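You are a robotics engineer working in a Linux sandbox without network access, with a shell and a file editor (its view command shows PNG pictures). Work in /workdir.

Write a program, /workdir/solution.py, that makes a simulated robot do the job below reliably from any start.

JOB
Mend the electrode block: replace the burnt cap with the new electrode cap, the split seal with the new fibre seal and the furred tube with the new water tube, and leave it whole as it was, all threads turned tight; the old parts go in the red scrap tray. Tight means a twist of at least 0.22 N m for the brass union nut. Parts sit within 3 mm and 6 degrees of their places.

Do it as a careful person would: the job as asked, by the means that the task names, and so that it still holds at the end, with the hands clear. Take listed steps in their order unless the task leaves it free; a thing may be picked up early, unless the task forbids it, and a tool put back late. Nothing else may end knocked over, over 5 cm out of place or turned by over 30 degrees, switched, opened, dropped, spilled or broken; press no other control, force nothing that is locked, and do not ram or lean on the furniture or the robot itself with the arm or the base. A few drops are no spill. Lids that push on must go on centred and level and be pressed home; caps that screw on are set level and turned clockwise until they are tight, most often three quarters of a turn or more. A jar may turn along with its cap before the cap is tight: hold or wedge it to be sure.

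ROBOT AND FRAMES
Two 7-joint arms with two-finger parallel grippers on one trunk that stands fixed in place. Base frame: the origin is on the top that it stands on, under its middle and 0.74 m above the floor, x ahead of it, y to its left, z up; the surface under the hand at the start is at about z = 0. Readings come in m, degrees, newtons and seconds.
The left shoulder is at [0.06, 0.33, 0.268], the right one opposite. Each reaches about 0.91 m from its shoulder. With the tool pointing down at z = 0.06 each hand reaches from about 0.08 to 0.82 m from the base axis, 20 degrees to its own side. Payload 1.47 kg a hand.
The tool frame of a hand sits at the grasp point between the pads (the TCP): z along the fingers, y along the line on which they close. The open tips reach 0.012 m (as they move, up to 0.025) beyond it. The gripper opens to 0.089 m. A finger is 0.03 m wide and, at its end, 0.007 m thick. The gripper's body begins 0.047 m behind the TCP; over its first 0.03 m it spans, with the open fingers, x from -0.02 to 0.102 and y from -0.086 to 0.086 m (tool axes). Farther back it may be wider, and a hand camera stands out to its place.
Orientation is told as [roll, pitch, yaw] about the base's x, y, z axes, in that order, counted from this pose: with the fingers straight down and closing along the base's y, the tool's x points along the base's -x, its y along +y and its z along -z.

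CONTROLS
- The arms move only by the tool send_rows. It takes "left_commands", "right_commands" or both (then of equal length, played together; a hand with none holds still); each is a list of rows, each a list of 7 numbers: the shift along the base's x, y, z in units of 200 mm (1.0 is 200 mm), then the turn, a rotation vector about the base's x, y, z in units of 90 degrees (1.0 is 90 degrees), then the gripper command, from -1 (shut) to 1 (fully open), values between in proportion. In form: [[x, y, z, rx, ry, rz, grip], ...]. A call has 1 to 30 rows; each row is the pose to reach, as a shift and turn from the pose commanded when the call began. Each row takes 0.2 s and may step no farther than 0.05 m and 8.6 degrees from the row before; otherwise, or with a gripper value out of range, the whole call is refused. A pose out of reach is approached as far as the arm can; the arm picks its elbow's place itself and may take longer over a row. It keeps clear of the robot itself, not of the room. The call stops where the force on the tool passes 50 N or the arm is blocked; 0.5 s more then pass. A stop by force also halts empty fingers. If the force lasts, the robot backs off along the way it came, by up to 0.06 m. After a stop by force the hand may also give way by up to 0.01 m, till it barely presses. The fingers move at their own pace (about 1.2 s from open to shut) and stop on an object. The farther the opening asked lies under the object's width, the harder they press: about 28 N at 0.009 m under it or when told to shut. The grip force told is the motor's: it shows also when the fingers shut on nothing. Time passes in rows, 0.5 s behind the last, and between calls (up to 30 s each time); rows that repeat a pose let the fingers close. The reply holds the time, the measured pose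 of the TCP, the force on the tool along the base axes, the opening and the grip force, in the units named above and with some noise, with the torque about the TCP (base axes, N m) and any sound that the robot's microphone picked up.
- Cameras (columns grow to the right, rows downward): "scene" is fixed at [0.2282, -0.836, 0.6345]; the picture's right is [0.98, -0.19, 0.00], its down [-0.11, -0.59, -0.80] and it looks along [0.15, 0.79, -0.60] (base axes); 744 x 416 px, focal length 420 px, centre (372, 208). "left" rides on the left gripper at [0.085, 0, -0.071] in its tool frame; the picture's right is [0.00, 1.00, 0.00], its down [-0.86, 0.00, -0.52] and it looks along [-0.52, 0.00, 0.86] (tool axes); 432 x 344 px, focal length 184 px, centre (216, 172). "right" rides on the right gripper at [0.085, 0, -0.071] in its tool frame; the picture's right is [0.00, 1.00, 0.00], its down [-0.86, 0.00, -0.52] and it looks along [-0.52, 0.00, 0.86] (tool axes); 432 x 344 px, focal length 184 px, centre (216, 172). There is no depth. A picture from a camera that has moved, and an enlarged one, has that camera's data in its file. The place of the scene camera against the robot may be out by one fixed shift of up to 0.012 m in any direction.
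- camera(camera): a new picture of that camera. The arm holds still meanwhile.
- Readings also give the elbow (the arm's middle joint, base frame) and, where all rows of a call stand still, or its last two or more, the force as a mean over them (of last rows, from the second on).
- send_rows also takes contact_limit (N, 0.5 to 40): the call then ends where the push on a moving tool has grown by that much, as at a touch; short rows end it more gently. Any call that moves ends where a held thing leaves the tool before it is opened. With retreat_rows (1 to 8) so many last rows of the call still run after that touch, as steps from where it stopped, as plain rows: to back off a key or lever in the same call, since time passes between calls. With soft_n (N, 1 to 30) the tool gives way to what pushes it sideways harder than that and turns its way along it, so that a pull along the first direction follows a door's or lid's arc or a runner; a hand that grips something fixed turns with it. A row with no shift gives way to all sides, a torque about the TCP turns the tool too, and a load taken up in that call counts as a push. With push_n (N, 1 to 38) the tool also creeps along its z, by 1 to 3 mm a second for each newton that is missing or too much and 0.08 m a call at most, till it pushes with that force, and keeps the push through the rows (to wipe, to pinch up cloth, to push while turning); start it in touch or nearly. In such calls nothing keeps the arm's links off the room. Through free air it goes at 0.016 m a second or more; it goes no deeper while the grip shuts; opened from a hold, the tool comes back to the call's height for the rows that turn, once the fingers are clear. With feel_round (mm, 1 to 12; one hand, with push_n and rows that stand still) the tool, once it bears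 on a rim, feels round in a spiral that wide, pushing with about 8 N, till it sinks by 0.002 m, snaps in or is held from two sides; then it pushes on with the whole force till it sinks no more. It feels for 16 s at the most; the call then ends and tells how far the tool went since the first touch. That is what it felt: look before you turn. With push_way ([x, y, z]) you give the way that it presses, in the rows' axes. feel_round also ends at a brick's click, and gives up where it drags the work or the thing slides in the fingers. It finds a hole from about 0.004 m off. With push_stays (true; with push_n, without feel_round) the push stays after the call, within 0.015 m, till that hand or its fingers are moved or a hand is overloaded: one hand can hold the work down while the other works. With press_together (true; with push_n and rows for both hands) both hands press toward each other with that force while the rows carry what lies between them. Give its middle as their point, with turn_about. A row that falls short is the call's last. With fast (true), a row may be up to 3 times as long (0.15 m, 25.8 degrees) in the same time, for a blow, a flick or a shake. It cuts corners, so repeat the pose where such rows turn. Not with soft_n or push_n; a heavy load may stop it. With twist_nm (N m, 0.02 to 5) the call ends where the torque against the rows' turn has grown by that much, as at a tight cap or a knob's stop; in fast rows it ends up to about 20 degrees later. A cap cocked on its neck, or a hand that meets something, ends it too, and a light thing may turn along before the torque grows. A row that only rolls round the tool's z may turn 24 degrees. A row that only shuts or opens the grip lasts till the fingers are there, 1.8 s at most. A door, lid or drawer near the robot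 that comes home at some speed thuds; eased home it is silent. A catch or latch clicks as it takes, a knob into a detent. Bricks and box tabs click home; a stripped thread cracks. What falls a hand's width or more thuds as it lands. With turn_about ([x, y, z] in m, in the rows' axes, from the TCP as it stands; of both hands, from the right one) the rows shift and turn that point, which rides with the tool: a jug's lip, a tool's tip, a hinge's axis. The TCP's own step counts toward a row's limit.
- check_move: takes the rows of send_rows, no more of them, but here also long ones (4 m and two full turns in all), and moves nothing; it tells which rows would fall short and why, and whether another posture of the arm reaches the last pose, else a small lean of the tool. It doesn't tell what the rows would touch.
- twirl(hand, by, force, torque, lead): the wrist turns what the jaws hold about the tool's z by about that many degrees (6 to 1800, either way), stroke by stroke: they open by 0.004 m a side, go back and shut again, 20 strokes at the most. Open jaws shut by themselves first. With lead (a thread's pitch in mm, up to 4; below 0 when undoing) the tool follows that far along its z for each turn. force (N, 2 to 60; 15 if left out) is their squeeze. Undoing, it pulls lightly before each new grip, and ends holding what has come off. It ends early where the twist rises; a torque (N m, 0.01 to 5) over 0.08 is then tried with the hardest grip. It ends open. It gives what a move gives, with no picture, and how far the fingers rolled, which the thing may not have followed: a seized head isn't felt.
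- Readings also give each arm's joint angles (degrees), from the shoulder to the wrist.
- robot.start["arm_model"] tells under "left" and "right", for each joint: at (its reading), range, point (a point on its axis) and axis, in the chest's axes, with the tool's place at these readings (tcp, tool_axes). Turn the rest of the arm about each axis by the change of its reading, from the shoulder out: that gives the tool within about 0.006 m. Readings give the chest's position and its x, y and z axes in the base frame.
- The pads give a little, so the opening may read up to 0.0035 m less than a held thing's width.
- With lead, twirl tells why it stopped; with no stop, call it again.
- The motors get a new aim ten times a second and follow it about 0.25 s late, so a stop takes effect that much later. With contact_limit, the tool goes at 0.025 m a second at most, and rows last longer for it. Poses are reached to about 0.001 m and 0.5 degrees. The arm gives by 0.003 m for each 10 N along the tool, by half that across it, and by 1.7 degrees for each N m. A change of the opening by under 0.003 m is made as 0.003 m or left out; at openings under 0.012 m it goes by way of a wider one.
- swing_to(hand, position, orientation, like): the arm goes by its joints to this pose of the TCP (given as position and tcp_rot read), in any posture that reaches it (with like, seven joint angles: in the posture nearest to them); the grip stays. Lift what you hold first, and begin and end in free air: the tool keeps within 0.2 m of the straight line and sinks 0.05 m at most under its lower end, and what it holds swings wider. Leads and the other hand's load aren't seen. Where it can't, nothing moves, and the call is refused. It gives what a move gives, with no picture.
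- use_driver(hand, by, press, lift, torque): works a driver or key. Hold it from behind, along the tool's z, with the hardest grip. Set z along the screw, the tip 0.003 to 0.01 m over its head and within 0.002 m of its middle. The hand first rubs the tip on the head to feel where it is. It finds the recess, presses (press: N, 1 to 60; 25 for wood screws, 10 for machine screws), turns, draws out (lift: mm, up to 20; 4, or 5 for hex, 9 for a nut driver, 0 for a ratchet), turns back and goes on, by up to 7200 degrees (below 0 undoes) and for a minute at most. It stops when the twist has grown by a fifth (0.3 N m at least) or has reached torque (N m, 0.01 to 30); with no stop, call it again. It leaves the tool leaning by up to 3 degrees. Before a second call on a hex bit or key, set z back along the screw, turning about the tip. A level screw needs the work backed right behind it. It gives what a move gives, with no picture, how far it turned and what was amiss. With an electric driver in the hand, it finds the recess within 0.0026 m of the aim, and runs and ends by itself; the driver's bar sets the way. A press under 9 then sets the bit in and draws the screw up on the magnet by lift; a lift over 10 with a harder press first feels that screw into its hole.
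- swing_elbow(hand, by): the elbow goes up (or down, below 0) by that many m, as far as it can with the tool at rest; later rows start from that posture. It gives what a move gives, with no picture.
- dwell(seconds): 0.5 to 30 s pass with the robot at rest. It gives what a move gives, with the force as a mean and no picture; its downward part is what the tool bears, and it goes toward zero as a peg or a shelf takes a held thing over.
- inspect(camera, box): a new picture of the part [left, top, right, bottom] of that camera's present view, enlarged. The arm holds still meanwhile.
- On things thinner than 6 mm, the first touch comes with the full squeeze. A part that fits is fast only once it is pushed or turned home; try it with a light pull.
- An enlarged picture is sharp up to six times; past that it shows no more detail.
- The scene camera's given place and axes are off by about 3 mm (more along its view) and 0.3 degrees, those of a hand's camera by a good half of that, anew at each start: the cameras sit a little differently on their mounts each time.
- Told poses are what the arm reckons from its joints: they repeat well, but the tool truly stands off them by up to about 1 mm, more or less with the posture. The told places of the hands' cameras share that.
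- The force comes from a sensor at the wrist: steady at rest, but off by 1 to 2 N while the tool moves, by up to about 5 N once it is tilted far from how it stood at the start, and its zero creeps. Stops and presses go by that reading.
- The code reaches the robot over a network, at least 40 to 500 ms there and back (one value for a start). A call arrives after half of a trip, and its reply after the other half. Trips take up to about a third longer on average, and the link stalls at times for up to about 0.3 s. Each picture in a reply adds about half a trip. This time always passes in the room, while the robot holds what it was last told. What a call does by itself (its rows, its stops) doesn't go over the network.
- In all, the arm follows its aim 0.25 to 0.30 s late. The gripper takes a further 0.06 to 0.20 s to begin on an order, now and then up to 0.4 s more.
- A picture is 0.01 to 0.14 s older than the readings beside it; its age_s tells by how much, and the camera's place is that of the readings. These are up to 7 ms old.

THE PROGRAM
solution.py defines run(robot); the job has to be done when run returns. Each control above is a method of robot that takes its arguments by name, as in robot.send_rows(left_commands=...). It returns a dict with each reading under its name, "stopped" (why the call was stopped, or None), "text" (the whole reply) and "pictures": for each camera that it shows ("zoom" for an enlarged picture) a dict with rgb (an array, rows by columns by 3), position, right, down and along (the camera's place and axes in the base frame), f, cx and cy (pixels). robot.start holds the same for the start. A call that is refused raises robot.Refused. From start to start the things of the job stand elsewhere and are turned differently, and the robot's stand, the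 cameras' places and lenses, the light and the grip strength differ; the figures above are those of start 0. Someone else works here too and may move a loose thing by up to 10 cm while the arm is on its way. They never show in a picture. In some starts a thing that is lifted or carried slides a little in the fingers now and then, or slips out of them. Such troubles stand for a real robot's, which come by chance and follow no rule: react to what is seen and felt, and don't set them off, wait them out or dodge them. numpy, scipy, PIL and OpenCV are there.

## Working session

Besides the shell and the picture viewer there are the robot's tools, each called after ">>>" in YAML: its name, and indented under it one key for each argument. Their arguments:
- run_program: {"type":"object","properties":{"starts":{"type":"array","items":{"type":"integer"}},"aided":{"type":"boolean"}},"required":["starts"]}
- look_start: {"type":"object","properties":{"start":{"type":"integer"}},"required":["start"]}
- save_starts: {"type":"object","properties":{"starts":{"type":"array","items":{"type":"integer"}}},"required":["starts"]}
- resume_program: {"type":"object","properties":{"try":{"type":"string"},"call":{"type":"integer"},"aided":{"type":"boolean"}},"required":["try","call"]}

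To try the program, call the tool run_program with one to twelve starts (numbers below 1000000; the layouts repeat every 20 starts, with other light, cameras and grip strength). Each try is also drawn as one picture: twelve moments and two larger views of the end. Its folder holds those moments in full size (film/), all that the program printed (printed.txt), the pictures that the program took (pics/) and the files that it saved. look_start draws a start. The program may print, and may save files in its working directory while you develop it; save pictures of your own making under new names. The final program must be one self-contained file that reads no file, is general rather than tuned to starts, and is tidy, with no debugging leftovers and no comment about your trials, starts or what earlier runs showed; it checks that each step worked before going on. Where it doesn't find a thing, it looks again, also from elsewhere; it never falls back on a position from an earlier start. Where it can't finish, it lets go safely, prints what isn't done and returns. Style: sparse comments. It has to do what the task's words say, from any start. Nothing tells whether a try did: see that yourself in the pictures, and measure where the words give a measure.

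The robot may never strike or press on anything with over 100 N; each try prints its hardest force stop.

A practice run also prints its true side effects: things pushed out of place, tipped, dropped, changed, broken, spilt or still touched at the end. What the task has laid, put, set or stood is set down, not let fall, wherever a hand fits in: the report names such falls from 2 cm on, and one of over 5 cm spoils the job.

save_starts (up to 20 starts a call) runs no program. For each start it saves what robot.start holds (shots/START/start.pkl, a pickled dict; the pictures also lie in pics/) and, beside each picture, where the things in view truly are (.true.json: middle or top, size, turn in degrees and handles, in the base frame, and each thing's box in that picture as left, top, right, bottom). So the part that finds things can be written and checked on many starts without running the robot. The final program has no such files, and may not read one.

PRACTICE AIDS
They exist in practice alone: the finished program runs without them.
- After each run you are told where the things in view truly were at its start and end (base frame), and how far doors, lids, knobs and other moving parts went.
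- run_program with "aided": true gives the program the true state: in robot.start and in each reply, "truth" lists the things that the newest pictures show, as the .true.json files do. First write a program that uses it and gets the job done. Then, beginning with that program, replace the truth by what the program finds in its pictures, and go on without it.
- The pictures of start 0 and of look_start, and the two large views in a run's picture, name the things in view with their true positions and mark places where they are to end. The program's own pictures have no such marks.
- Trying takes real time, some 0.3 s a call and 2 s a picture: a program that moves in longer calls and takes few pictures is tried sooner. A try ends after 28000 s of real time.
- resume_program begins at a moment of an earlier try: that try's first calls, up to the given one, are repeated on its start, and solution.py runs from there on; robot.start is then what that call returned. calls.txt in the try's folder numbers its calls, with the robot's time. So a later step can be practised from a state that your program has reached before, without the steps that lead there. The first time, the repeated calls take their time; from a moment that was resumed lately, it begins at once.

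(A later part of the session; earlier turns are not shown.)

```bash
cd /workdir && cat src/p2_shapes.py src/p3_find.py
```

```text
def raised(outline, height):
    return [(c[0], c[1] + height, *c[2:]) for c in outline]


DOME = [(2.7 + 7.05 * np.cos(a), 13 + 9 * np.sin(a), 0) for a in np.radians(np.arange(0, 91, 2))]
CAP_OUTLINE = [(7.3, 0.8), (8.4, 0), (10, 0), (10, 8.8, 0), (9.75, 9), *DOME, (0, 22), (0, 8.5), (7.2, 8.5)]
SHANK_OUTLINE = [(6, 0), (8.6, 0, 0), (9.4, 0.8), (9.4, 18, 0), (13.2, 18, 0), (14, 18.8), (14, 21.2), (13.2, 22),
                 (10, 22), (10, 57.2), (9.2, 58, 0), (0, 58), (0, 40), (6, 40, 0)]
NUT_OUTLINE = [(16.2, 0), (19, 0), (19, 16, 0), (18.6, 22), (11.8, 22), (10.8, 20.8), (10.8, 17), (16.2, 17, 0)]
SEAL_OUTLINE = [(11.2, 0), (14.2, 0), (15, 0.8), (15, 3.2), (14.2, 4), (11.2, 4), (10.3, 3.1), (10.3, 0.9)]
TUBE_OUTLINE = [(2.5, 0), (3.6, 0, 0), (4, 0.4), (4, 51.6, 0), (3.6, 52), (2.8, 52), (2.5, 51.7, 0)]

# Grip is where the fingertips end over the underside, seat the underside's height in the block, and entry
# the height over the seat at which the part is still clear.
Kind = namedtuple("Kind", "shape width grip squeeze seat entry reversible", defaults=[False])
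CAP = Kind(Shape([CAP_OUTLINE]), 0.02, 0.002, 0.0, 0.106, 0.012)
SHANK = Kind(Shape([SHANK_OUTLINE, raised(CAP_OUTLINE, 58)]), 0.02, 0.0346, 0.0, 0.048, 0.037)
NUT = Kind(Shape([NUT_OUTLINE]), 0.038, 0.01, 0.0, 0.054, 0.07)
SEAL = Kind(Shape([SEAL_OUTLINE]), 0.03, -0.001, 0.025, 0.062, 0.023, True)
TUBE = Kind(Shape([TUBE_OUTLINE]), 0.008, 0.038, 0.0, 0.03, 0.038, True)
THREAD_LENGTH, THREAD_PITCH = 0.0065, 0.002

HOLE = Shape([[(11, 0, 0), (10.25, 0), (10.25, -1, 0)]], screens=[[(10.25, 0), (10.25, -1), (14, -1), (14, 0)]])
ELECTRODE = Shape([raised(NUT_OUTLINE, 54), raised(SHANK_OUTLINE, 48), raised(CAP_OUTLINE, 106)],
                  screens=[[(0, 46), (15, 46), (15, 66), (0, 66)]])


class Colour(namedtuple("Colour", "hue spread saturation value")):
    """A range of colours, with the table taken as white."""

    def __call__(self, hsv):
        hue, saturation, value = np.moveaxis(hsv, -1, 0)
        return ((np.abs(wrap(hue - self.hue)) <= self.spread) & (self.saturation[0] <= saturation)
                & (saturation <= self.saturation[1]) & (self.value[0] <= value) & (value <= self.value[1]))


COPPER = Colour(20, 8, (0.36, 1), (0.45, 9))
BRASS = Colour(39, 8, (0.55, 1), (0.35, 9))
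RED = Colour(0, 9, (0.5, 1), (0.4, 9))
SHADED_RED = RED._replace(value=(0.12, 9))
BLUE = Colour(220, 15, (0.3, 1), (0.25, 9))
BURNT = Colour(15, 25, (0.12, 0.6), (0.05, 0.6))
BROWN = Colour(15, 11, (0.24, 0.62), (0.22, 0.78))
OLIVE = Colour(40, 13, (0.28, 0.68), (0.15, 0.78))
STEEL = Colour(0, 180, (0, 0.22), (0.3, 9))

SOCKET_PITCH, HOLE_PITCH = 0.07, 0.06
BOARD_TOP, BAR_TOP, HOLE_FLOOR, TRAY_RIM, TRAY_FLOOR = 0.018, 0.026, 0.006, 0.036, 0.004
TRAY_SIZE = 0.162, 0.122


def rows_of_four(points, pitch, slack):
    """Evenly spaced rows among the points, each from left to right."""
    for a, b in combinations(sorted(points, key=lambda p: -p[1]), 2):
        if abs(apart(a, b) - 3 * pitch) < 1.5 * slack:
            row = np.array([min(points, key=lambda p: apart(p, a + (b - a) * t)) for t in np.arange(4) / 3])
            even = row.mean(axis=0) + np.outer(np.arange(4) - 1.5, unit(b - a)) * pitch
            if np.abs(row - even).max() < slack:
                yield even


def find_sockets(view):
    nuts = [b.middle for b in view.blobs(BRASS(view.hsv), 0.069) if 0.026 < b.length < 0.07 and b.width > 0.012]
    for row in rows_of_four(nuts, SOCKET_PITCH, 0.01):
        if np.sum(COPPER(view.sample(view.hsv, view.project(row + UP * 0.03)[None]))) >= 3:
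            yield row * [1, 1, 0]


def shade(view):
    """The brightness of each pixel against that of its surroundings."""
    grey = view.tones[..., 0]
    return grey / (cv2.medianBlur(grey.astype(np.uint8), 31) + 1.0)


def find_board(view):
    """The parts board's row of big holes, and its small holes with the least empty one first."""
    shades = shade(view)
    holes = [b.middle for b in view.blobs((shades < 0.66) & (view.hsv[..., 1] < 0.35), BOARD_TOP)
             if 0.015 < b.width and b.length < 0.028]
    darkest = ndimage.minimum_filter(shades, 3)
    for row in rows_of_four(holes, HOLE_PITCH, 0.004):
        inward = np.cross(UP, row[1] - row[0])
        sides = [(view.sample(darkest, view.project(small)[None])[0], small) for small in (row + inward, row - inward)]
        dark, small = min(sides, key=lambda side: np.sort(side[0])[1])
        if np.sort(dark)[1] < 0.8 and view.shows(small).all():
            yield row, small[np.argsort(-dark)]


def find_tray(view):
    red = cv2.morphologyEx(RED(view.hsv).astype(np.uint8), cv2.MORPH_CLOSE, np.ones((3, 3)))
    for blob in view.blobs(red, TRAY_RIM - 0.004):
        if -0.012 < blob.length - TRAY_SIZE[0] < 0.035 and -0.012 < blob.width - TRAY_SIZE[1] < 0.035:
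            yield blob


class Part:
    """Origin is the middle of its lower end, places are where it may stand, missed the ways in which a grip failed."""

    def __init__(self, name, kind, colour, places=(), worn=False):
        self.name, self.kind, self.colour, self.places, self.worn = name, kind, colour, list(places), worn
        self.shape, self.width = kind.shape, kind.width
        self.origin, self.axis, self.fallen, self.missed = None, UP, False, []

    def middle(self):
        return self.origin + self.axis * self.shape.high / 2

    def top(self):
        return self.middle()[2] + self.shape.depth(-self.axis)

    def hold(self):
        """The point of its axis by which it is taken."""
        return self.origin + self.axis * self.kind.grip if self.axis[2] > 0.8 else self.middle()

    def follow(self, arm):
        self.origin, self.axis = arm.p + arm.R @ arm.grasp[0], arm.R @ arm.grasp[1]

    def solid(self):
        return self.middle(), bearing(self.axis), np.hypot(*self.axis[:2]) * self.shape.high / 2, 0, self.shape.radius, self.top()


class Bench:
    """What stands on the table, as rounded boxes: middle, heading, half length, half width, rounding and top."""

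    def __init__(self, sockets, holes, small_holes, tray):
        self.sockets, self.holes, self.small_holes, self.tray = sockets, holes, small_holes, tray
        self.inward = unit(small_holes.mean(axis=0) - holes.mean(axis=0))
        self.loose, self.open = set(), None

    def floors(self):
        block, row, inward = self.sockets.mean(axis=0), bearing(self.sockets[0] - self.sockets[3]), bearing(self.inward)
        return [(block - 0.008 * heading(row - 90), row, 0.163, 0.054, 0, 0.012), (block, row, 0.137, 0.03, 0, 0.046),
                (self.holes.mean(axis=0) + 0.09 * self.inward, inward, 0.125, 0.12, 0, BOARD_TOP),
                (self.tray.middle, self.tray.heading, TRAY_SIZE[0] / 2, TRAY_SIZE[1] / 2, 0, TRAY_FLOOR),
                *((hole + 0.18 * self.inward, inward, 0.018, 0.006, 0.003, BAR_TOP) for hole in self.holes),
                *((socket, 0, 0, 0, 0.015, SEAL.seat) for socket in self.sockets)]

    def walls(self):
        sides = [(self.tray.heading + 90 * k, TRAY_SIZE[k % 2] / 2, TRAY_SIZE[1 - k % 2] / 2) for k in range(4)]
        return [(self.tray.middle + heading(along) * out, along + 90, half, 0, 0.003, TRAY_RIM) for along, out, half in sides]

    def obstacles(self):
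        block, row = self.sockets.mean(axis=0), bearing(self.sockets[0] - self.sockets[3])
        solids = [(block + 0.04 * heading(row - 90), row, 0.08, 0.022, 0, 0.04),
                  (np.zeros(3), 0, 0, 0, 0.03, 1.0), (np.zeros(3), 0, 0, 0, 0.06, 0.05)]
        solids += [(socket, 0, 0, 0, *size) for index, socket in enumerate(self.sockets) if index != self.open
                   for size in ((0.019, 0.076), (0.01, 0.128))]
        return solids + self.walls() + [part.solid() for part in self.loose]

    @staticmethod
    def aside(points, solid):
        middle, along, length, width, rounding, _ = solid
        local = np.abs((points - middle) @ np.transpose([heading(along), heading(along + 90)]))
        return np.maximum(np.linalg.norm(np.maximum(local - [length, width], 0), axis=-1) - rounding, 0)

    def level(self, points):
        """The height of what a thing would rest on here."""
        return np.max([floor[5] * (self.aside(points, floor) == 0) for floor in self.floors()], axis=0)

    def distances(self, points):
        """From each point to each solid."""
        return np.stack([np.hypot(self.aside(points, solid), np.maximum(points[..., 2] - solid[5], 0))
                         for solid in self.floors() + self.obstacles()], axis=-1)

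    def crowding(self, p, R, opening, limbs):
        """How close the hand and the limbs come to things, the table and the signs that lean at the back."""
        tip, side = tip_reach(opening), opening / 2
        balls = np.array([(x, y * s, z, r) for s in (-1, 1) for x, y, z, r in (
            (-0.01, side + 0.004, tip - 0.005, 0.005), (0.01, side + 0.004, tip - 0.005, 0.005),
            (0, side + 0.008, tip - 0.028, 0.012), (0, side + 0.016, -0.025, 0.018), (0, side + 0.02, -0.06, 0.024),
            (0, 0.02, -0.095, 0.04), (0.08, 0.006, -0.071, 0.025), (0, 0, -0.16, 0.05), (0, 0, -0.25, 0.055))])
        middles, sizes = np.hsplit(np.vstack([np.c_[p + balls[:, :3] @ R.T, balls[:, 3]], *limbs]), [3])
        back = max(self.sockets[:, 0].max() + 0.11, p[0] + 0.035) + 0.4 * middles[:, 2] - middles[:, 0]
        room = np.c_[self.distances(middles), back, middles[:, 2] + 0.017] - sizes
        return np.sum(np.maximum(0.02 - room, 0) ** 2) / 0.02 ** 2

    def foothold(self, part, R, opening):
        """Where the fingertips go to grip the part: beside a step or a wall they move over, or else end higher."""
        aim = part.hold()
        if part.axis[2] < 0.8:
            aim = aim + R[:, 2] * ([-0.005, -0.005, 0.007] if part.shape.high > 0.04 else 0.007)
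        span = opening / 2 + 0.007
        spread = np.array(list(product(np.linspace(-0.016, 0.016, 7), np.linspace(-span, span, 15), [0])))
        beside = np.abs(spread[:, 1]) > part.width / 2 + 0.002
        options = []
        for over in (0, 0.005, -0.005, 0.009, -0.009):
            tips = aim + unit(R[:, 0] * [1, 1, 0]) * over
            points = tips + spread @ R.T
            levels = np.maximum(self.level(points) * beside, TRAY_RIM * (self.room(points, self.walls()) < 0.001))
            rise = max(0, *(levels + 0.0004 - points[:, 2]))
            options.append((rise + abs(over) / 3, over, tips + UP * rise))
        return min(options)[2]

    def room(self, spots, solids):
        return np.min([self.aside(spots, solid) for solid in solids], axis=0)

    def free_spots(self, arms):
        """The spots with most room on the bare table within easy reach of the arms."""
        x, y = np.meshgrid(np.arange(0.15, self.sockets[:, 0].min() - 0.02, 0.012), np.arange(-0.3, 0.55, 0.012))
        spots = np.c_[x.ravel(), y.ravel(), 0 * x.ravel()]
        for arm in arms:
            spots = spots[arm.reaches(spots) & (np.abs(arm.radius(spots) - 0.45) < 0.21)]
        room = self.room(spots, self.floors() + self.obstacles())
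        return spots[room >= min(0.055, 0.8 * room.max())]

    def tray_spot(self, arm):
        """A free spot in the tray, on its far side if the near one is hard to reach."""
        middle, along = at_height(self.tray.middle, TRAY_FLOOR), self.tray.heading
        spots = np.array([middle + heading(along) * a + heading(along + 90) * b
                          for a in np.linspace(-0.05, 0.05, 21) for b in np.linspace(-0.03, 0.03, 13)])
        reach = arm.radius(spots)
        return spots[np.argmax(20 * np.minimum(self.room(spots, self.obstacles()), 0.042) + reach + 4 * np.minimum(reach, NEAR))]

    def patches(self, view, part):
        """Where something of the part's colour and size lies; with an earlier view to go by, something new."""
        mask = part.colour(view.hsv)
        if view.earlier:
            mask &= view.changed()
        elif part.colour is STEEL:
            mask &= np.abs(shade(view) - 1) > 0.15
        mask = cv2.morphologyEx(mask.astype(np.uint8), cv2.MORPH_CLOSE, np.ones((3, 3)))
        size, found = np.hypot(part.shape.high, 2 * part.shape.radius), []
        for blob in view.blobs(mask, 0.02):
            sight = np.outer(np.linspace(0.3, -0.02, 81), unit(view.eye - blob.middle)) + blob.middle
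            blocked = (self.distances(sight).min(axis=1) == 0) | (sight[:, 2] < 0.004)
            spot = sight[max(np.argmax(blocked) - 2, 0)] if blocked.any() else sight[-1]
            if (0.3 * size < blob.length < 1.7 * size and view.shows(spot) and self.room(spot, self.obstacles()) > 0.002
                    and -0.03 < spot[0] < self.sockets[:, 0].max() + 0.24 and abs(spot[1]) < 0.8):
                found.append(spot)
        return found

    def recognise(self, part, views, spot):
        """The pose near the spot that best explains the views: standing, lying, upside down or hung on a cap."""
        shape, steps = part.shape, np.arange(-3, 3.1, 0.2)
        grid = np.array([(x, y, 0, 0, 0, 0) for x in steps for y in steps])
        headings = np.arange(0, 180 if part.kind.reversible else 360, 6 if shape.high > 0.04 else 15)
        tilted = [unit(UP + 0.5 * heading(degrees)) for degrees in range(0, 360, 45)]
        axes = [UP, *([] if part.kind.reversible else [-UP]), *tilted, *map(heading, headings)]

        def sightings(middle, axis):
            ways = freedoms(0.01 * np.eye(3), 0.2 * np.eye(3), middle)
            return [Sighting(shape, view, middle - axis * shape.high / 2, axis, ways) for view in views]

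        def best(middle, axis, amounts):
            pair = sightings(middle, axis)
            scores = np.mean([s.likeness(amounts, part.colour) for s in pair], axis=0)
            origin, axis = pair[0].pose(amounts[np.argmax(scores)])
            return scores.max(), origin + axis * shape.high / 2, axis
        spots = spot + 0.01 * grid[:, :3]
        free = self.room(spots, self.obstacles()) > 0.003
        levels = self.level(spots)
        found = [best(at_height(spot, z + shape.depth(axis)), axis, grid[free & (levels == z)])
                 for z in set(levels[free]) for axis in axes]
        if part.kind is NUT:
            found += [best(socket + UP * 0.125, axis, grid / 4) for socket, axis in product(self.sockets, tilted)
                      if apart(socket, spot) < 0.04]
        random = np.random.default_rng(0)
        for spread in (0.8, 0.4, 0.2):
            found = [best(middle, axis, np.vstack([np.zeros(6), random.normal(0, spread, (900, 6)) * [0.4, 0.4, 0.5, 1, 1, 1]]))
                     for _, middle, axis in sorted(found, key=lambda f: -f[0])[:8]]
        fits = []
        for score, middle, axis in found:
            pair = sightings(middle, axis)
            with suppress(Trouble):
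                amounts, quality = refine(pair, np.zeros(6), (0.0008, *BLURS))
                body = shape.body(*pair[0].pose(amounts))
                sunk = np.mean(body[:, 2] < self.level(body) - 0.003)
                afloat = min(self.distances(body).min(), body[:, 2].min()) > 0.004
                log('  hyp', round(quality, 2), round(score, 2), round(sunk, 2), afloat, pair[0].pose(amounts)[1])  # dev
                if quality > 0.3 and sunk < 0.15 and np.mean([view.share(part.colour, body) for view in views]) > 0.45:
                    fits.append(Fit(*pair[0].pose(amounts), (quality + score) / 2 - 0.1 * afloat))
        fit = max(fits, key=lambda fit: fit.quality, default=None)
        log('recognise', part.name, spot * 1000, fit and (fit.origin * 1000, fit.axis, fit.quality))  # dev
        return self.stood(shape, fit) if fit and abs(fit.axis[2]) > 0.99 else fit

    def stood(self, shape, fit):
        """Sets a nearly upright fit straight, and down onto a surface that it is just above."""
        axis = UP * np.sign(fit.axis[2])
        gaps = fit.origin[2] + min(axis[2], 0) * shape.high - self.level(shape.body(fit.origin, axis))
        return fit._replace(origin=fit.origin - UP * np.max(gaps[gaps < 0.003], initial=0), axis=axis)
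```

```bash
cd /workdir && cat src/p2_fit.py; cat build.sh; cat src/dev_hook.py; cat tmp/rs.py tmp/e11.py tmp/e10.py
```

```text
BLURS = 0.0005, 0.0003, 0.00018, 0.00012


class Shape:
    """A turned part, or a stack of them, given by counter-clockwise outlines of (radius, height) corners in mm.

    A corner with a third entry draws no edge of its own. Screens only hide what is behind them.
    """
    CELL = 0.0001

    def __init__(self, outlines, screens=()):
        self.rings = np.array([c for o in outlines for c in o if len(c) == 2 and c[0] > 0]) / 1000
        solids = [np.array([c[:2] for c in o], float) for o in (*outlines, *screens)]
        walls = []
        for outline in solids[:len(outlines)]:
            for a, b in zip(outline, outline[1:]):
                count = round(np.linalg.norm(b - a) / 0.8) or 1
                if b[1] > a[1]:
                    walls += [[*(a + (b - a) * (k + 0.5) / count) / 1000, *unit(b - a)[::-1] * [1, -1]] for k in range(count)]
        self.walls = np.reshape(walls, (-1, 4))
        self.corners = np.vstack(solids) / 1000
        self.low, (self.radius, self.high) = self.corners[:, 1].min(), self.corners.max(axis=0)
        solid = np.zeros((int((self.high - self.low) / self.CELL) + 9, int(self.radius / self.CELL) + 5), np.uint8)
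        for s in solids:
            cv2.fillPoly(solid, [np.round((s / 1000 - [0, self.low]) / self.CELL + [0, 4]).astype(np.int32)], 1)
        self.solid = cv2.erode(solid, np.ones((5, 5), np.uint8)).astype(bool)
        cloud = np.random.default_rng(0).uniform([-self.radius, -self.radius, self.low], [self.radius, self.radius, self.high], (1500, 3))
        self.cloud = cloud[self.inside(cloud)]

    def body(self, origin, axis):
        """Points all through the part."""
        return origin + self.cloud @ aligning(UP, axis + [1e-6, 0, 0]).T

    def depth(self, axis):
        """How far the part reaches below its middle."""
        return axis[2] * self.high / 2 + np.max(self.corners @ [np.hypot(*axis[:2]), -axis[2]])

    def inside(self, local):
        column = np.hypot(local[..., 0], local[..., 1]) / self.CELL
        row = (local[..., 2] - self.low) / self.CELL + 4
        return self.solid[np.clip(np.round(row).astype(int), 0, len(self.solid) - 1),
                          np.clip(np.round(column).astype(int), 0, self.solid.shape[1] - 1)]

    def contour(self, origin, axis, eye):
        """The edge points that can be seen from the eye, each with the normal of its plane of sight."""
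        across = eye - origin - (eye - origin) @ axis * axis + 1e-9 * np.cross(axis, [0.6, 0.8, 0.0])
        frame = np.array([unit(across), np.cross(axis, unit(across)), axis])
        eye = frame @ (eye - origin)
        points, normals = [], []
        for r, h in self.rings:
            a = np.linspace(0, 2 * np.pi, max(24, int(2 * np.pi * r / 0.0008)), endpoint=False)
            ring = np.c_[r * np.cos(a), r * np.sin(a), np.full_like(a, h)]
            points.append(ring)
            normals.append(unit(np.cross(np.c_[-np.sin(a), np.cos(a), 0 * a], eye - ring)))
        r, h, outward, upward = self.walls.T
        cosine = (r - upward / outward * (eye[2] - h)) / eye[0]
        r, h, outward, upward, cosine = (v[np.abs(cosine) < 1] for v in (r, h, outward, upward, cosine))
        for side in (-1, 1):
            out = np.c_[cosine, side * np.sqrt(1 - cosine ** 2), 0 * r]
            points.append(out * r[:, None] + np.outer(h, UP))
            normals.append(out * outward[:, None] + np.outer(upward, UP))
        points, normals = np.vstack(points), np.vstack(normals)
        ray = points[:, None] + unit(eye - points)[:, None] * np.geomspace(0.0003, 0.09, 70)[:, None]
        seen = ~self.inside(ray).any(axis=1)
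        return origin + points[seen] @ frame, normals[seen] @ frame


class View:
    """A picture with its camera; that of a hand also knows where the fingers are."""

    def __init__(self, picture, arm=None, white=None):
        self.rgb = picture["rgb"]
        self.eye = np.array(picture["position"], float)
        self.axes = Rotation.from_matrix(np.array([picture[k] for k in ("right", "down", "along")])).as_matrix()
        self.f, self.centre = picture["f"], np.array([picture["cx"], picture["cy"]]) - 0.5
        self.hand, self.earlier = arm and (arm.p, arm.R, arm.width), None
        if arm:
            self.eye = self.eye + arm.R @ arm.mount[:3]
            self.axes = self.axes @ turned(arm.R @ arm.mount[3:]).T
        self.smooth = cv2.GaussianBlur(self.rgb.astype(np.float32), (0, 0), 0.7)
        self.white = self.table_colour() if white is None else white
        self.hsv = cv2.cvtColor(self.smooth / self.white, cv2.COLOR_RGB2HSV)
        self.tones = self.smooth @ np.array([[0.33, 1.0, 0.45], [0.33, -1.0, 0.45], [0.33, 0.0, -0.9]], np.float32)

    def table_colour(self):
        upper = self.smooth[:len(self.smooth) * 3 // 5].reshape(-1, 3)
        grey = (np.ptp(upper, axis=1) < 0.3 * upper.max(axis=1)) & (upper.max(axis=1) > 50)
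        return np.median(upper[grey], axis=0)

    def project(self, points):
        local = (points - self.eye) @ self.axes.T
        return self.centre + self.f * local[..., :2] / np.maximum(local[..., 2:], 1e-4)

    def ground(self, pixels, z):
        """Where the rays through these pixels meet the level plane at z."""
        rays = ((pixels - self.centre) / self.f) @ self.axes[:2] + self.axes[2]
        return self.eye + rays * ((z - self.eye[2]) / np.minimum(rays[..., 2:], -1e-3))

    def shows(self, points, margin=3):
        pixels = self.project(points)
        shown = np.all((pixels > margin) & (pixels < np.array(self.rgb.shape[1::-1]) - 1 - margin), axis=-1)
        if self.hand:
            p, R, width = self.hand
            local, eye = (points - p) @ R, (self.eye - p) @ R
            for x in (0.015, 0.008, 0.0, -0.015):
                share = (x - eye[0]) / np.minimum(local[..., 0] - eye[0], -1e-6)
                y, z = (eye[k] + share * (local[..., k] - eye[k]) for k in (1, 2))
                back = tip_reach(width) - z
                shown &= ~((share < 1.05) & (back > 0) & (np.abs(y) > width / 2 - 0.0004)
                           & (np.abs(y) < width / 2 + 0.009 + 0.75 * back))
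            shown &= (local[..., 2] - eye[2]) > 0.3 * (eye[0] - local[..., 0])
        return shown

    def sample(self, image, pixels):
        pixels = pixels.astype(np.float32)
        return cv2.remap(image, pixels[..., 0], pixels[..., 1], cv2.INTER_LINEAR, borderMode=cv2.BORDER_REPLICATE)

    def share(self, colour, points):
        """How many of the points that can be seen have this colour; glare counts for any bright one."""
        columns, rows = np.round(self.project(points[self.shows(points)])).astype(int).T
        hsv = self.hsv[rows, columns]
        glare = (self.smooth[rows, columns].max(axis=1) > 230) & (hsv[:, 1] > 0.2) & (colour.value[1] > 1)
        return np.sum(colour(hsv) | glare) / max(len(hsv), 1)

    def changed(self):
        """Where the picture differs from the earlier one from the same place."""
        near = np.ones((3, 3))
        old = self.earlier.smooth * np.median(self.smooth / (self.earlier.smooth + 0.1), axis=(0, 1))
        beyond = np.maximum(self.smooth - cv2.dilate(old, near), cv2.erode(old, near) - self.smooth)
        return beyond.max(axis=2) > 4 + 0.06 * old.mean(axis=2)

    def blobs(self, mask, z):
        """The patches of a mask that lie wholly in the picture, laid onto the level plane at z."""
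        found = []
        for outline in cv2.findContours(mask.astype(np.uint8), cv2.RETR_EXTERNAL, cv2.CHAIN_APPROX_NONE)[0]:
            outline = outline[:, 0]
            if outline.min() < 1 or np.any(outline.max(axis=0) > np.array(mask.shape[::-1]) - 2):
                continue
            ground = self.ground(outline, z)
            middle, (a, b), angle = cv2.minAreaRect(ground[:, :2].astype(np.float32))
            pixel = (ground[0] - self.eye) @ self.axes[2] / self.f
            if apart(middle, self.eye) < 1.6 * (self.eye[2] - z):
                found.append(Blob(at_height(middle, z), max(a, b) + pixel, min(a, b) + pixel, angle + 90 * (a < b)))
        return found

    def edges(self, points, normals, offsets):
        """How strong an edge lies at each offset along each point's normal, from 0 to 1."""
        along = unit(np.cross(normals, points - self.eye))
        lines = points[:, None] + normals[:, None] * offsets[:, None]
        pixel = np.linalg.norm(points.mean(axis=0) - self.eye) / self.f
        profile = np.mean([self.sample(self.tones, self.project(lines + along[:, None] * s * pixel))
                           for s in (-2.4, -1.2, 0, 1.2, 2.4)], axis=0)
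        pitch = (offsets[1] - offsets[0]) / pixel
        slope = ndimage.gaussian_filter1d(profile, max(0.8 / pitch, 0.6), axis=1, order=1, mode="nearest") / pitch
        light = ndimage.uniform_filter1d(profile[..., 0], 31, axis=1, mode="nearest")
        return np.linalg.norm(slope, axis=2) / (light + 14)


def freedoms(shifts=(), turns=(), pivot=(0, 0, 0)):
    """Ways in which a thing may be off, each as large as is likely: rows of a shift and a turn about the origin."""
    return np.array([np.r_[s, 0, 0, 0] for s in shifts] + [np.r_[np.cross(pivot, t), t] for t in turns])


class Sighting:
    """A shape as it is expected in a view; what lies under the floor is hidden."""
    STEP = 0.00008

    def __init__(self, shape, view, origin, axis, ways, floor=-1.0):
        self.shape, self.view, self.origin, self.axis, self.ways, self.floor = shape, view, origin, axis, ways, floor

    def pose(self, amounts):
        shift, turn = np.split(amounts @ self.ways, 2)
        return self.origin + shift + np.cross(turn, self.origin), turned(turn) @ self.axis

    def measure(self, amounts, reach):
        """Edge strengths across the expected contour, and how the contour moves with the amounts."""
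        points, normals = self.shape.contour(*self.pose(amounts), self.view.eye)
        shown = self.view.shows(points) & (points[:, 2] > self.floor)
        points, normals = points[shown], normals[shown]
        if len(points) < 20:
            raise Trouble("a part is out of view")
        offsets = np.arange(-reach, reach + 1e-6, self.STEP)
        return self.view.edges(points, normals, offsets), offsets, np.c_[normals, np.cross(points, normals)] @ self.ways.T

    def likeness(self, amounts, colour):
        """For each row of amounts, how well the shape meets the edges and the colour in the view."""
        view, (shift, turn) = self.view, np.split((amounts @ self.ways)[:, None], 2, axis=2)
        points, normals = self.shape.contour(self.origin, self.axis, view.eye)
        every = len(points) // 90 + 1

        def seen(image, points):
            return view.sample(image, view.project(points + shift + np.cross(turn, points)))
        a, b = (seen(view.tones, points[::every] + normals[::every] * side) for side in (-0.0012, 0.0012))
        contrast = np.linalg.norm(a - b, axis=2) / ((a + b)[..., 0] / 2 + 14)
        tint = colour(seen(view.hsv, self.shape.body(self.origin, self.axis)[:40]))
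        return np.mean(contrast / (contrast + 0.12), axis=1) + 0.4 * tint.mean(axis=1)


def search(sighting, span, count):
    """The amounts, within the span and for the first so many ways, at which most edges are met."""
    amounts = np.zeros(len(sighting.ways))
    strength, offsets, moves = sighting.measure(amounts, span * np.sqrt(count) + 0.001)
    sizes = np.abs(moves[:, :count]).max(axis=0)
    strength = strength / (strength + 0.05)
    steps = np.arange(-span, span + 1e-6, max(0.0003, span / (40 if count < 3 else 12)))
    strength = ndimage.gaussian_filter1d(ndimage.maximum_filter1d(strength, 3, axis=1), 2, axis=1)
    grid = np.stack(np.meshgrid(*[steps] * count), axis=-1).reshape(-1, count) / sizes
    index = np.round((grid @ moves[:, :count].T - offsets[0]) / Sighting.STEP).astype(int)
    scores = strength[np.arange(len(moves)), np.clip(index, 0, len(offsets) - 1)].mean(axis=1)
    amounts[:count] = grid[np.argmax(scores)]
    return amounts


def refine(sightings, amounts, blurs=BLURS):
    """Pulls the contours onto the nearest edges; also gives the share of the contour that lies on edges."""
    for blur in blurs:
        strength, offsets, moves = zip(*(s.measure(amounts, 0.0016) for s in sightings))
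        strength, offsets, moves = np.vstack(strength), offsets[0], np.vstack(moves)
        before, here, after = strength[:, :-2], strength[:, 1:-1], strength[:, 2:]
        peaks = (here > before) & (here >= after)
        places = offsets[1:-1] + Sighting.STEP * peaks * (before - after) / np.minimum(2 * (before + after - 2 * here), -1e-9)
        worth = peaks * here ** 2 / (here ** 2 + 0.035 ** 2)
        change = np.zeros_like(amounts)
        for _ in range(12):
            weights = worth * np.exp(-0.5 * ((places - (moves @ change)[:, None]) / blur) ** 2)
            weights /= weights.sum(axis=1, keepdims=True) + 0.3
            trust = weights.sum(axis=1)
            noise = (4 * blur) ** 2
            change = np.linalg.solve((moves.T * trust) @ moves / noise + np.eye(len(amounts)),
                                     moves.T @ (weights * places).sum(axis=1) / noise - amounts)
        amounts = amounts + change
    return amounts, float(np.mean(trust > 0.4))


def locate(shape, views, origin, axis, floor=-1.0, lift=0.0003):
    """Fits a shape that rests within some millimetres of this pose."""
    ways = freedoms(np.diag([0.01, 0.01, lift]), [0.05 * UP], origin + axis * shape.high / 2)
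    sightings = [Sighting(shape, view, origin, axis, ways, floor) for view in views]
    amounts, quality = refine(sightings, np.mean([search(s, 0.008, 2) for s in sightings], axis=0))
    log('locate', sightings[0].pose(amounts)[0] * 1000, 'off', (sightings[0].pose(amounts)[0] - origin) * 1000, 'q', round(quality, 2))  # dev
    return Fit(*sightings[0].pose(amounts), quality)
#!/bin/sh
# build.sh [dev]: joins the parts into solution.py
cd /workdir
if [ "$1" = dev ]; then cat src/p1_arm.py src/p2_fit.py src/p2_shapes.py src/p3_find.py src/p4_work.py src/p5_job.py $2 src/dev_hook.py > solution.py
else cat src/p1_arm.py src/p2_fit.py src/p2_shapes.py src/p3_find.py src/p4_work.py src/p5_job.py | grep -v '# dev$' > solution.py; fi
python -m pyflakes solution.py 2>/dev/null || python -m py_compile solution.py


import pickle, sys
np.set_printoptions(precision=2, suppress=True, linewidth=200)
DEV = dict(n=0, truth=None, clock=0, calls=0)
_look, _read = Arm.look, Arm.read
def look(self, point=None, radius=0.03):
    v = _look(self, point, radius)
    name = sys._getframe(1).f_code.co_name
    if name.startswith('<') or name == 'picture': name = sys._getframe(2).f_code.co_name
    r = DEV['reply']; pic = r['pictures']['zoom' if point is not None else self.side]
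    pickle.dump(dict(pic, name=name, side=self.side, p=self.p, R=self.R, width=self.width, truth=r.get('truth'), P=point, joints=self.joints,
                     mount=self.mount, white=v.white, held=self.held and self.held.name, grasp=self.grasp, call=DEV['calls']), open(f"{DEV['n']:03d}_{name}.pkl", 'wb'))
    DEV['n'] += 1; DEV['truth'] = r.get('truth')
    return v
Arm.look = look
def log(*a):
    line = ' '.join(map(str, (f"[{DEV['clock']:.0f}s c{DEV['calls']} p{DEV['n'] - 1}]", *a)))
    open('log.txt', 'a').write(line + '\n')
    if str(a[0]) in ('SLIP', 'NOTE') or DEV.get('loud'): print(line[:260])
class Spy:
    def __init__(self, robot): self.r, self.start, self.Refused = robot, robot.start, robot.Refused
    def __getattr__(self, name):
        def call(**k):
            DEV['calls'] += 1
            r = DEV['reply'] = getattr(self.r, name)(**k)
            if name == "check_move": return r
            DEV['clock'] = r.get('clock', DEV['clock'])
            extra = [l[:200] for l in r['text'].split('\n') if l.startswith('heard') or 'short' in l or 'left the tool' in l or 'blocked' in l]
            if extra: log(name, extra)
            side = k.get('hand') or k.get('camera') or ('left' if 'left_commands' in k else 'right')
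            rows = k.get(side + '_commands')
            g = lambda n: np.array(r[f'{side}_{n}'], float)
            if name not in ('camera', 'inspect'): open('moves.txt', 'a').write(' '.join(map(str, (DEV['calls'], f"{DEV['clock']:.1f}", side[0], sys._getframe(2).f_code.co_name + '<' + sys._getframe(3).f_code.co_name + '<' + sys._getframe(4).f_code.co_name + '<' + sys._getframe(5).f_code.co_name,
                (len(rows), np.array(rows[-1][:3]) * 200) if rows else name, {a: b for a, b in k.items() if 'commands' not in a and a not in ('like', 'position', 'orientation', 'hand')}, '->', g('position') * 1000, g('tcp_rot'), 'F', g('wrist_force'), 'w', g('gripper_width'), g('grip_force'), 'j', g('joint angles').round().astype(int), (r['stopped'] or '')[:90]))).replace('array', '') + '\n')
            return r
        return call
_run = run
def run(robot):
    if 'arm_model' not in robot.start: robot.start['arm_model'] = pickle.load(open('/workdir/shots/0/start.pkl', 'rb'))['arm_model']
    DEV['start'] = robot.start
    pickle.dump(dict(robot.start), open('start.pickle', 'wb'))
    _run(Spy(robot))
_survey = Worker.survey
def survey(self):
    _survey(self); b = self.bench
    pickle.dump((b.sockets, b.holes, b.small_holes, tuple(b.tray), None, None), open('bench.pkl', 'wb'))
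Worker.survey = survey

# resume helper: rebuilds the job's memory from an earlier try's folder
import glob, pickle, types
def restore(robot, folder, call):
    n = int(folder.split('start')[1]); f = f'/workdir/runs/{folder}/start.pickle'
    job = Job(types.SimpleNamespace(start=pickle.load(open(f if glob.glob(f) else f'/workdir/shots/{n % 20}/start.pkl', 'rb'))))
    for arm in job.arms: arm.robot = robot; arm.read(robot.start)
    s, h, sh, tray, _, _ = pickle.load(open(f'/workdir/runs/{folder}/bench.pkl', 'rb'))
    job.bench = Bench(s, h, sh, Blob(*tray))
    pics = [pickle.load(open(f, 'rb')) for f in sorted(glob.glob(f'/workdir/runs/{folder}/[0-9]*.pkl'))]
    pics = [p for p in pics if p['call'] <= call]
    for arm in job.arms:
        mine = [p for p in pics if p['side'] == arm.side]
        arm.first_view.white = mine[0]['white']; arm.mount = mine[-1]['mount']; arm.opening = 0 if arm.squeeze > 15 else arm.width
    for key, p in zip(product(job.arms, LOOKOUTS[:3]), pics):
        job.views[key] = View(p, types.SimpleNamespace(p=p['p'], R=p['R'], width=p['width'], mount=p['mount']), p['white'])
    return job
def placed(job, name, kind, colour, origin, axis=UP):
    part = Part(name, kind, colour, [np.array(origin)]); part.origin, part.axis = np.array(origin), np.array(axis); job.bench.loose.add(part); return part

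def run(robot):
    DEV['loud'] = False
    t = robot.start['clock']
    if t < 110:
        job = restore(robot, '050_start14', 34); job.arm = job.right; job.bench.sockets += np.array([.4, .155, 0]) - job.bench.sockets[0]
        part = Part('burnt cap', CAP, BURNT, [], worn=True); part.origin = np.array([.395, -.024, .169])
        job.arm.jaws(0.032)
        job.transfer(part, job.right, job.scrap)
    elif t < 400:
        job = restore(robot, '050_start11', 185); job.arm = job.left; job.bench.sockets += np.array([.35, .055, 0]) - job.bench.sockets[0]; job.bench.open = 1
        placed(job, 'nut', NUT, BRASS, [.222, -.013, 0]); placed(job, 'shank', SHANK, COPPER, [.476, .165, .006])
        part = Part('seal', SEAL, BLUE, []); part.origin = np.array([.3708, .0926, .153])
        job.arm.jaws(0.042)
        job.transfer(part, job.left, lambda: job.insert(job.bench.sockets[1] + UP * SEAL.seat, SEAL.entry, .004))
    job.withdraw()

# own drops: opens the fingers at a random row of some carries
_follow = Arm.follow
DROPS = dict(rng=None, seen=set(), count=0)
def follow(self, poses, **options):
    part = self.held
    if DROPS['rng'] is None: DROPS['rng'] = np.random.default_rng(int(self.first_view.rgb.sum()) + SEED)
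    rng, job = DROPS['rng'], DROPS['job']
    key = part and (part.name, job.unfinished, DROPS['leg'])
    if part and len(poses) > 7 and not options and key not in DROPS['seen']:
        DROPS['seen'].add(key)
        if rng.random() < CHANCE.get(part.name, 0.5):
            k = int(rng.integers(2, len(poses) - 1))
            _follow(self, poses[:k - 1])
            self.held, self.opening = None, part.width + 0.012
            _follow(self, poses[k - 1:k + 1])
            self.jaws(0)
            raise Slipped(f"own drop of the {part.name}")
    return _follow(self, poses, **options)
Arm.follow = follow
_transfer = Worker.transfer
def transfer(self, part, arm, deliver):
    DROPS['leg'] = DROPS.get('leg', 0) + 1
    _transfer(self, part, arm, deliver)
Worker.transfer = transfer
_init = Job.__init__
def init(self, robot): DROPS['job'] = self; _init(self, robot)
Job.__init__ = init
_grip = Worker.grip
def grip(self, part, R):
    if part.axis[2] < 0.8: log('NOTE', 'take', part.name, (part.middle() * 1000).round(), part.axis, angles(R).round())
    _grip(self, part, R)
Worker.grip = grip
CHANCE = {'nut': 0.3, 'shank': 0.3, 'tube': 0.7, 'seal': 0.7, 'new cap': 0.7}
SEED = 3
```

```bash
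cd /workdir && sed -n '/^46[0-9] \|^47[0-9] \|^48[0-5] /p' runs/053_start1/moves.txt | cut -c1-260; grep -n 'c4[5-9][0-9] ' runs/053_start1/log.txt | grep -v hyp | cut -c1-220 | head -30
```

```text
460 833.5 r send<follow<follow<move (6, ([  0. ,   0. , 152.1])) {} -> [ 340.7 -248.8  219.9] [  0.2  -0.3 -28.7] F [-0.4  0.   0.2] w 0.0195 0.0 j [  36  -38  -18  150  -12   67 -124] 
461 836.2 r swing<swing<park<use swing_to {} -> [ 220.2 -674.4  329.9] [  -0.1    0.1 -125.1] F [-0.8  0.3  0. ] w 0.0195 0.1 j [ -62  -19   -3  120   -1   80 -119] 
462 838.4 l swing<swing_down<travel<hover swing_to {} -> [327.2 361.1 229.8] [ 0.1 -0.4 66.8] F [-0.9 -0.2  0.7] w 0.0325 0.0 j [  -5  -42   -1  152   -1   70 -118] 
463 839.8 l send<follow<follow<swing_down (4, ([   0.21,    1.13, -100.8 ])) {} -> [327.1 363.  129.2] [ 0.2  0.3 66.8] F [-0.7 -0.3  0.8] w 0.0245 0.1 j [  -4  -33   -3  164   -2   49 -119] 
465 841.1 l send<follow<follow<move (2, ([  0.81,  -0.65, -37.93])) {} -> [328.5 362.2  91. ] [-0.3  0.3 66.8] F [-0.5 -0.1  0.7] w 0.0245 0.0 j [  -4  -26   -4  167   -2   39 -119] 
466 842.7 l send<follow<follow<move (5, ([ -0.59,   0.15, -21.73])) {'contact_limit': 6} -> [327.6 362.6  69.7] [ 0.   0.  66.8] F [-1.   0.1  1.2] w 0.0245 0.0 j [  -4  -22   -4  168   -3   33 -118] 
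467 844.2 l send<jaws<grip<grip (1, ([0., 0., 0.])) {} -> [327.5 362.6  69.7] [ 0.   0.  67.3] F [-0.5 -0.2  0.7] w 0.0081 27.8 j [  -4  -22   -4  168   -2   33 -118] 
468 845.8 l send<follow<follow<move (5, ([ 0.,  0., 20.])) {} -> [327.7 362.9  89.2] [ 0.   0.  67.3] F [-1.  -0.1  0.7] w 0.0081 27.5 j [  -4  -26   -4  167   -3   39 -118] 
469 847.9 l send<follow<follow<travel (7, ([ 17.76, -18.7 , 126.43])) {} -> [345.6 343.4 216.3] [ 0.2  0.  63.9] F [-0.9 -0.3  0.6] w 0.0081 28.1 j [  -2  -37   -1  151   -1   66 -118] 
470 849.7 l send<follow<follow<travel (2, ([ 30.95, -43.69,  -0.67])) {} -> [376.2 301.4 214.7] [-0.1 -0.3 57.1] F [-0.7 -0.1  0.5] w 0.0201 0.1 j [   3  -30    2  147    1   63 -119] 
471 851.9 l send<jaws<follow<travel (1, ([0., 0., 0.])) {} -> [376.6 300.6 214.7] [-0.1 -0.3 57.1] F [-0.8  0.1  0.5] w 0.0 22.6 j [   3  -30    2  147    1   63 -118] 
472 854.0 r catch<attempt<persist<transfer dwell {'seconds': 1.5} -> [ 220.7 -674.1  330.3] [  -0.1   -0.1 -125. ] F [-0.6  0.1  0. ] w 0.0195 0.1 j [ -62  -19   -2  120   -1   80 -119] 
474 855.6 l send<jaws<catch<attempt (1, ([0., 0., 0.])) {} -> [376.7 300.8 215.7] [-0.1 -0.3 57.1] F [-0.9 -0.2  0.5] w 0.0201 0.1 j [   3  -30    2  147    1   63 -118] 
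475 858.1 l send<follow<follow<travel (6, ([  0.02,  -0.13, -37.7 ])) {} -> [376.5 300.1 177.4] [ 0.  -0.1 84.6] F [-0.9 -0.2  0.5] w 0.0601 0.2 j [ -4 -27   9 151   5  56 -94] 
477 860.5 l send<roll<both_sides<examine (8, ([-0., -0.,  0.])) {} -> [376.6 300.1 177.6] [ -0.2   0.1 -95. ] F [-1.  -0.5  0.5] w 0.0601 0.1 j [-39 -35  42 150  26  61  68] 
479 863.9 l straighten<travel<hover<approach swing_elbow {'by': 0.2} -> [376.4 300.4 177.5] [ -0.2   0.1 -95.4] F [-0.9 -0.2  0.6] w 0.0601 0.1 j [-24 -30  28 150  16  58  77] 
480 869.1 l send<follow<follow<travel (23, ([ 23.29,  -5.32, -71.04])) {} -> [399.5 295.  106.2] [  0.3   0.1 114.3] F [-1.  -0.1  0.5] w 0.0239 0.0 j [  4 -13   2 153   1  40 -61] 
482 870.6 l send<follow<follow<move (2, ([  0.14,  -0.21, -37.  ])) {} -> [412.6 293.1  99.3] [  0.2   0.7 114.2] F [-1.3  0.   0. ] w 0.0239 0.0 j [  4  -9   2 151   2  38 -61] stopped in row 2 (left hand): the force on the tool passed its limit at 58 N (the 
483 873.0 l send<follow<follow<travel (9, ([-12.96,   1.69,  78.7 ])) {} -> [400.9 294.4 179.9] [-0.9  0.3 83.9] F [-0.9  0.   0.7] w 0.0601 0.0 j [  9 -22  -3 147  -1  54 -89] 
485 875.5 l send<roll<both_sides<examine (8, ([-0.,  0.,  0.])) {} -> [400.6 295.5 180.2] [  1.   -0.6 -95.7] F [-0.9 -0.6  0.8] w 0.0601 0.1 j [-22 -25  26 147  14  55  79] 
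247:[815s c450 p93] grip furred tube 0.0077 28.1 [0. 0. 1.] [93.47  0.    0.  ]
248:[830s c457 p94] lower furred tube True [0.3  0.11 0.35]
249:[830s c458 p95] red 1.0 [ 341.64 -249.4     4.  ]
250:[840s c464 p96] locate [327.91 362.35   6.07] off [0.51 0.12 0.07] q 0.9
251:[840s c464 p96]    colour tube 0.99
252:[844s c467 p96] grip tube 0.0081 27.8 [0. 0. 1.] [66.87  0.    0.  ]
253:[850s c470 p96] send_rows ['heard: thud']
254:[854s c472 p96] SLIP tube [376.84 300.76 151.07] 0.0 22.5
263:[860s c478 p99] recognise tube [376.72 300.67  22.  ] (array([410.27, 271.34,  21.62]), array([-0.41,  0.91, -0.01]), np.float64(1.0063660588068297))
264:[869s c481 p100] locate [410.24 271.05  21.73] off [-0.03 -0.28  0.11] q 0.91
265:[869s c481 p100]    colour tube 1.0
266:[869s c481 p100] NOTE take tube [400. 295.  22.] [-0.41  0.91 -0.01] [114.   0.   0.]
275:[876s c486 p102] recognise tube [399.64 294.79  22.  ] (array([410.2 , 271.45,  21.49]), array([-0.41,  0.91, -0.  ]), np.float64(0.9803619354204973))
276:[884s c488 p103] locate [410.34 270.99  21.5 ] off [ 0.14 -0.46  0.02] q 0.95
277:[884s c488 p103]    colour tube 1.0
278:[884s c488 p103] NOTE take tube [400. 295.  21.] [-0.41  0.91 -0.  ] [119.   0.   0.]
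287:[890s c493 p105] recognise tube [399.73 294.73  22.  ] (array([410.19, 271.26,  21.79]), array([-0.41,  0.91, -0.01]), np.float64(1.0227649999559683))
288:[899s c495 p106] locate [409.99 271.16  21.91] off [-0.2  -0.1   0.12] q 0.91
289:[899s c495 p106]    colour tube 1.0
290:[899s c495 p106] NOTE take tube [399. 295.  22.] [-0.41  0.91 -0.01] [99.  0.  0.]
```

```bash
cd /workdir && sed -n '/^3[0-9] \|^4[0-9] \|^5[0-5] /p' runs/053_start6/moves.txt | cut -c1-260; grep -n 'c[3-6][0-9] ' runs/053_start6/log.txt | cut -c1-200 | head -50
```

```text
30 52.7 r send<jaws<grip<grip (1, ([0., 0., 0.])) {} -> [349.6 205.2 133.1] [-0.2  0.1  1.2] F [ 0.1 -1.3  0.2] w 0.0201 27.9 j [  44   34   23   89  -15   61 -111] 
31 54.1 r send<follow<follow<move (4, ([ 0.,  0., 20.])) {} -> [350.2 206.  154.2] [-0.1  0.1  1.2] F [-0.1  0.1 -0.9] w 0.0201 27.8 j [  43   33   24   87  -14   63 -111] 
32 56.4 r send<follow<follow<travel (7, ([  17.38, -141.19,   37.79])) {} -> [367.4  63.9 191.3] [  0.4   0.  -45.6] F [-0.1  0.3 -0.2] w 0.0201 27.8 j [ 35   8  18 114  -3  58 -80] 
33 57.4 r send<follow<follow<travel (2, ([ -2.39, -44.05,   5.  ])) {} -> [364.3  19.7 195.6] [  0.    0.2 -62.1] F [ 0.   0.6 -0.2] w 0.0321 0.1 j [ 33   1  16 122   0  58 -69] 
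34 58.9 r send<jaws<follow<travel (1, ([0., 0., 0.])) {} -> [365.   20.2 196.9] [  0.    0.2 -62. ] F [0.1 0.2 0. ] w 0.0 21.9 j [ 33   1  16 121   0  58 -69] 
35 61.0 r catch<attempt<persist<transfer dwell {'seconds': 1.5} -> [365.   20.2 196.9] [  0.    0.2 -62. ] F [0.  0.2 0. ] w 0.0 21.6 j [ 33   1  16 121   0  58 -69] 
37 62.7 r send<jaws<catch<attempt (1, ([0., 0., 0.])) {} -> [365.   20.2 196.9] [  0.    0.2 -62. ] F [0.1 0.2 0.2] w 0.0321 0.1 j [ 33   1  16 121   0  58 -69] 
38 65.2 r send<follow<follow<travel (5, ([  0.05,  -0.09, -18.9 ])) {} -> [364.2  19.9 177.5] [ -0.2  -0.1 -41.2] F [ 0.1 -0.1 -0.2] w 0.06 0.1 j [ 32   2  17 123  -1  55 -89] 
40 67.7 r send<roll<both_sides<examine (8, ([0., 0., 0.])) {} -> [363.9  20.2 177.5] [  0.2  -0.1 138.7] F [-0.3  0.2 -0.1] w 0.06 0.0 j [ 35   2  14 123  -1  55  91] 
42 75.3 r send<follow<follow<travel (18, ([  5.84,  13.41, -44.83])) {} -> [370.8  33.7 132.9] [  -0.2    0.1 -105.2] F [0.2 0.5 0.1] w 0.036 0.0 j [ 37   9  13 123  -2  48 -24] 
44 76.6 r send<follow<follow<move (2, ([ -2.18,  -5.32, -31.8 ])) {} -> [368.9  28.6 101.2] [  -0.1    0.1 -105.2] F [-0.3  0.6  0.2] w 0.036 0.1 j [ 37  11  13 126  -3  43 -23] 
45 77.7 r send<follow<follow<move (6, ([ -0.28,  -0.22, -28.1 ])) {'contact_limit': 6} -> [369.3  28.5 100.4] [  -0.1    0.2 -105.3] F [-0.1 -0.4  1. ] w 0.036 0.0 j [ 36  11  13 126  -3  43 -23] stopped in row 2 (right hand): the force on the tool changed by 
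46 81.2 r send<follow<follow<travel (14, ([ 0.65,  4.7 , 77.6 ])) {} -> [369.2  33.3 177.8] [  0.4  -0.3 -40.8] F [-0.2  0.2 -0.3] w 0.06 0.0 j [ 34   4  16 121  -2  55 -88] 
48 83.7 r send<roll<both_sides<examine (8, ([-0., -0.,  0.])) {} -> [369.3  33.  177.6] [ -0.4   0.4 139.3] F [ 0.   0.4 -0.3] w 0.06 0.0 j [ 38   4  12 121  -2  55  92] 
50 92.7 r send<follow<follow<travel (30, ([-31.8 , -37.84,  42.4 ])) {} -> [337.7  -4.8 220.3] [ 0.  -0.1  4.5] F [-0.1  0.4  0.1] w 0.06 0.1 j [  39   -8   10  126    1   61 -136] 
51 93.6 r send<follow<follow<travel (1, ([-0.2 , -0.04, -0.3 ])) {} -> [337.2  -4.8 220.2] [ 0.  -0.1  4.4] F [-0.1  0.3 -0.1] w 0.06 0.0 j [  39   -8   10  126    1   61 -136] 
53 100.1 r swing<swing<view_from<look_round swing_to {} -> [ 342.1 -432.8  359.5] [-0.1 14.9 25. ] F [ 0.6  0.4 -0.5] w 0.06 0.0 j [-12 -24   0 118  -9  98 142] 
54 101.6 r send<jaws<view_from<look_round (1, ([0., 0., 0.])) {} -> [ 342.1 -432.7  359.5] [-0.1 14.9 25.1] F [ 0.7  0.6 -0.8] w 0.0888 0.1 j [-12 -24   0 118  -9  98 142] 
5:[53s c30 p10] grip burnt cap 0.0201 27.9 [0. 0. 1.] [1.61 0.   0.  ]
6:[54s c31 p10] send_rows ['heard: pop']
7:[57s c33 p10] send_rows ['heard: thud']
8:[61s c35 p10] SLIP burnt cap [365.04  20.13 169.83] 0.0 21.6
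9:[68s c41 p13]   hyp 0.61 1.17 0.0 False [ 0.01 -0.02  1.  ]
10:[68s c41 p13]   hyp 0.22 1.01 0.24 False [-0.07 -0.99 -0.09]
11:[68s c41 p13]   hyp 0.23 1.0 0.24 False [-0.07 -0.99 -0.08]
12:[68s c41 p13]   hyp 0.23 0.99 0.24 False [-0.07 -0.99 -0.08]
13:[68s c41 p13]   hyp 0.18 0.97 0.18 False [ 0.07 -0.73 -0.68]
14:[68s c41 p13]   hyp 0.17 0.9 0.27 False [0.95 0.31 0.09]
15:[68s c41 p13]   hyp 0.18 0.92 0.25 False [ 0.41 -0.89 -0.18]
16:[68s c41 p13]   hyp 0.2 0.89 0.21 False [0.63 0.78 0.05]
17:[68s c41 p13] recognise burnt cap [365.05  20.11  56.  ] (array([369.74,  33.61,  45.67]), array([ 0.01, -0.02,  1.  ]), np.float64(0.8934422950703522))
18:[75s c43 p14] locate [369.95  33.2   45.7 ] off [ 0.21 -0.41  0.03] q 0.8
19:[75s c43 p14]    colour burnt cap 0.91
20:[84s c49 p16]   hyp 0.22 1.04 0.36 False [-0.15 -0.97  0.18]
21:[84s c49 p16]   hyp 0.22 1.05 0.36 False [-0.15 -0.97  0.18]
22:[84s c49 p16]   hyp 0.19 1.02 0.24 False [-0.14 -0.98  0.1 ]
23:[84s c49 p16]   hyp 0.22 1.02 0.4 False [-0.15 -0.98  0.14]
24:[84s c49 p16]   hyp 0.2 0.98 0.18 False [0.62 0.79 0.03]
25:[84s c49 p16]   hyp 0.19 0.95 0.37 False [ 0.89 -0.38  0.24]
26:[84s c49 p16]   hyp 0.2 0.99 0.35 False [-0.04 -0.97  0.23]
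27:[84s c49 p16]   hyp 0.18 0.93 0.2 False [ 0.88 -0.48 -0.08]
28:[84s c49 p16] recognise burnt cap [369.95  33.2   56.  ] None
29:[108s c60 p20]   hyp 0.16 0.84 0.02 False [0.61 0.15 0.78]
30:[108s c60 p20]   hyp 0.21 0.78 0.26 False [-0.11 -0.99  0.11]
31:[108s c60 p20]   hyp 0.16 0.82 0.01 False [0.66 0.14 0.74]
32:[108s c60 p20]   hyp 0.16 0.79 0.22 False [0.18 0.96 0.21]
33:[108s c60 p20]   hyp 0.13 0.79 0.04 False [ 0.22 -0.28  0.94]
34:[108s c60 p20]   hyp 0.16 0.81 0.09 False [-0.08 -0.99  0.11]
35:[108s c60 p20]   hyp 0.18 0.77 0.0 False [-0.12  0.98  0.13]
36:[108s c60 p20]   hyp 0.1 0.75 0.0 False [0.26 0.06 0.96]
37:[108s c60 p20] recognise burnt cap [313.07 -66.9   14.06] None
```

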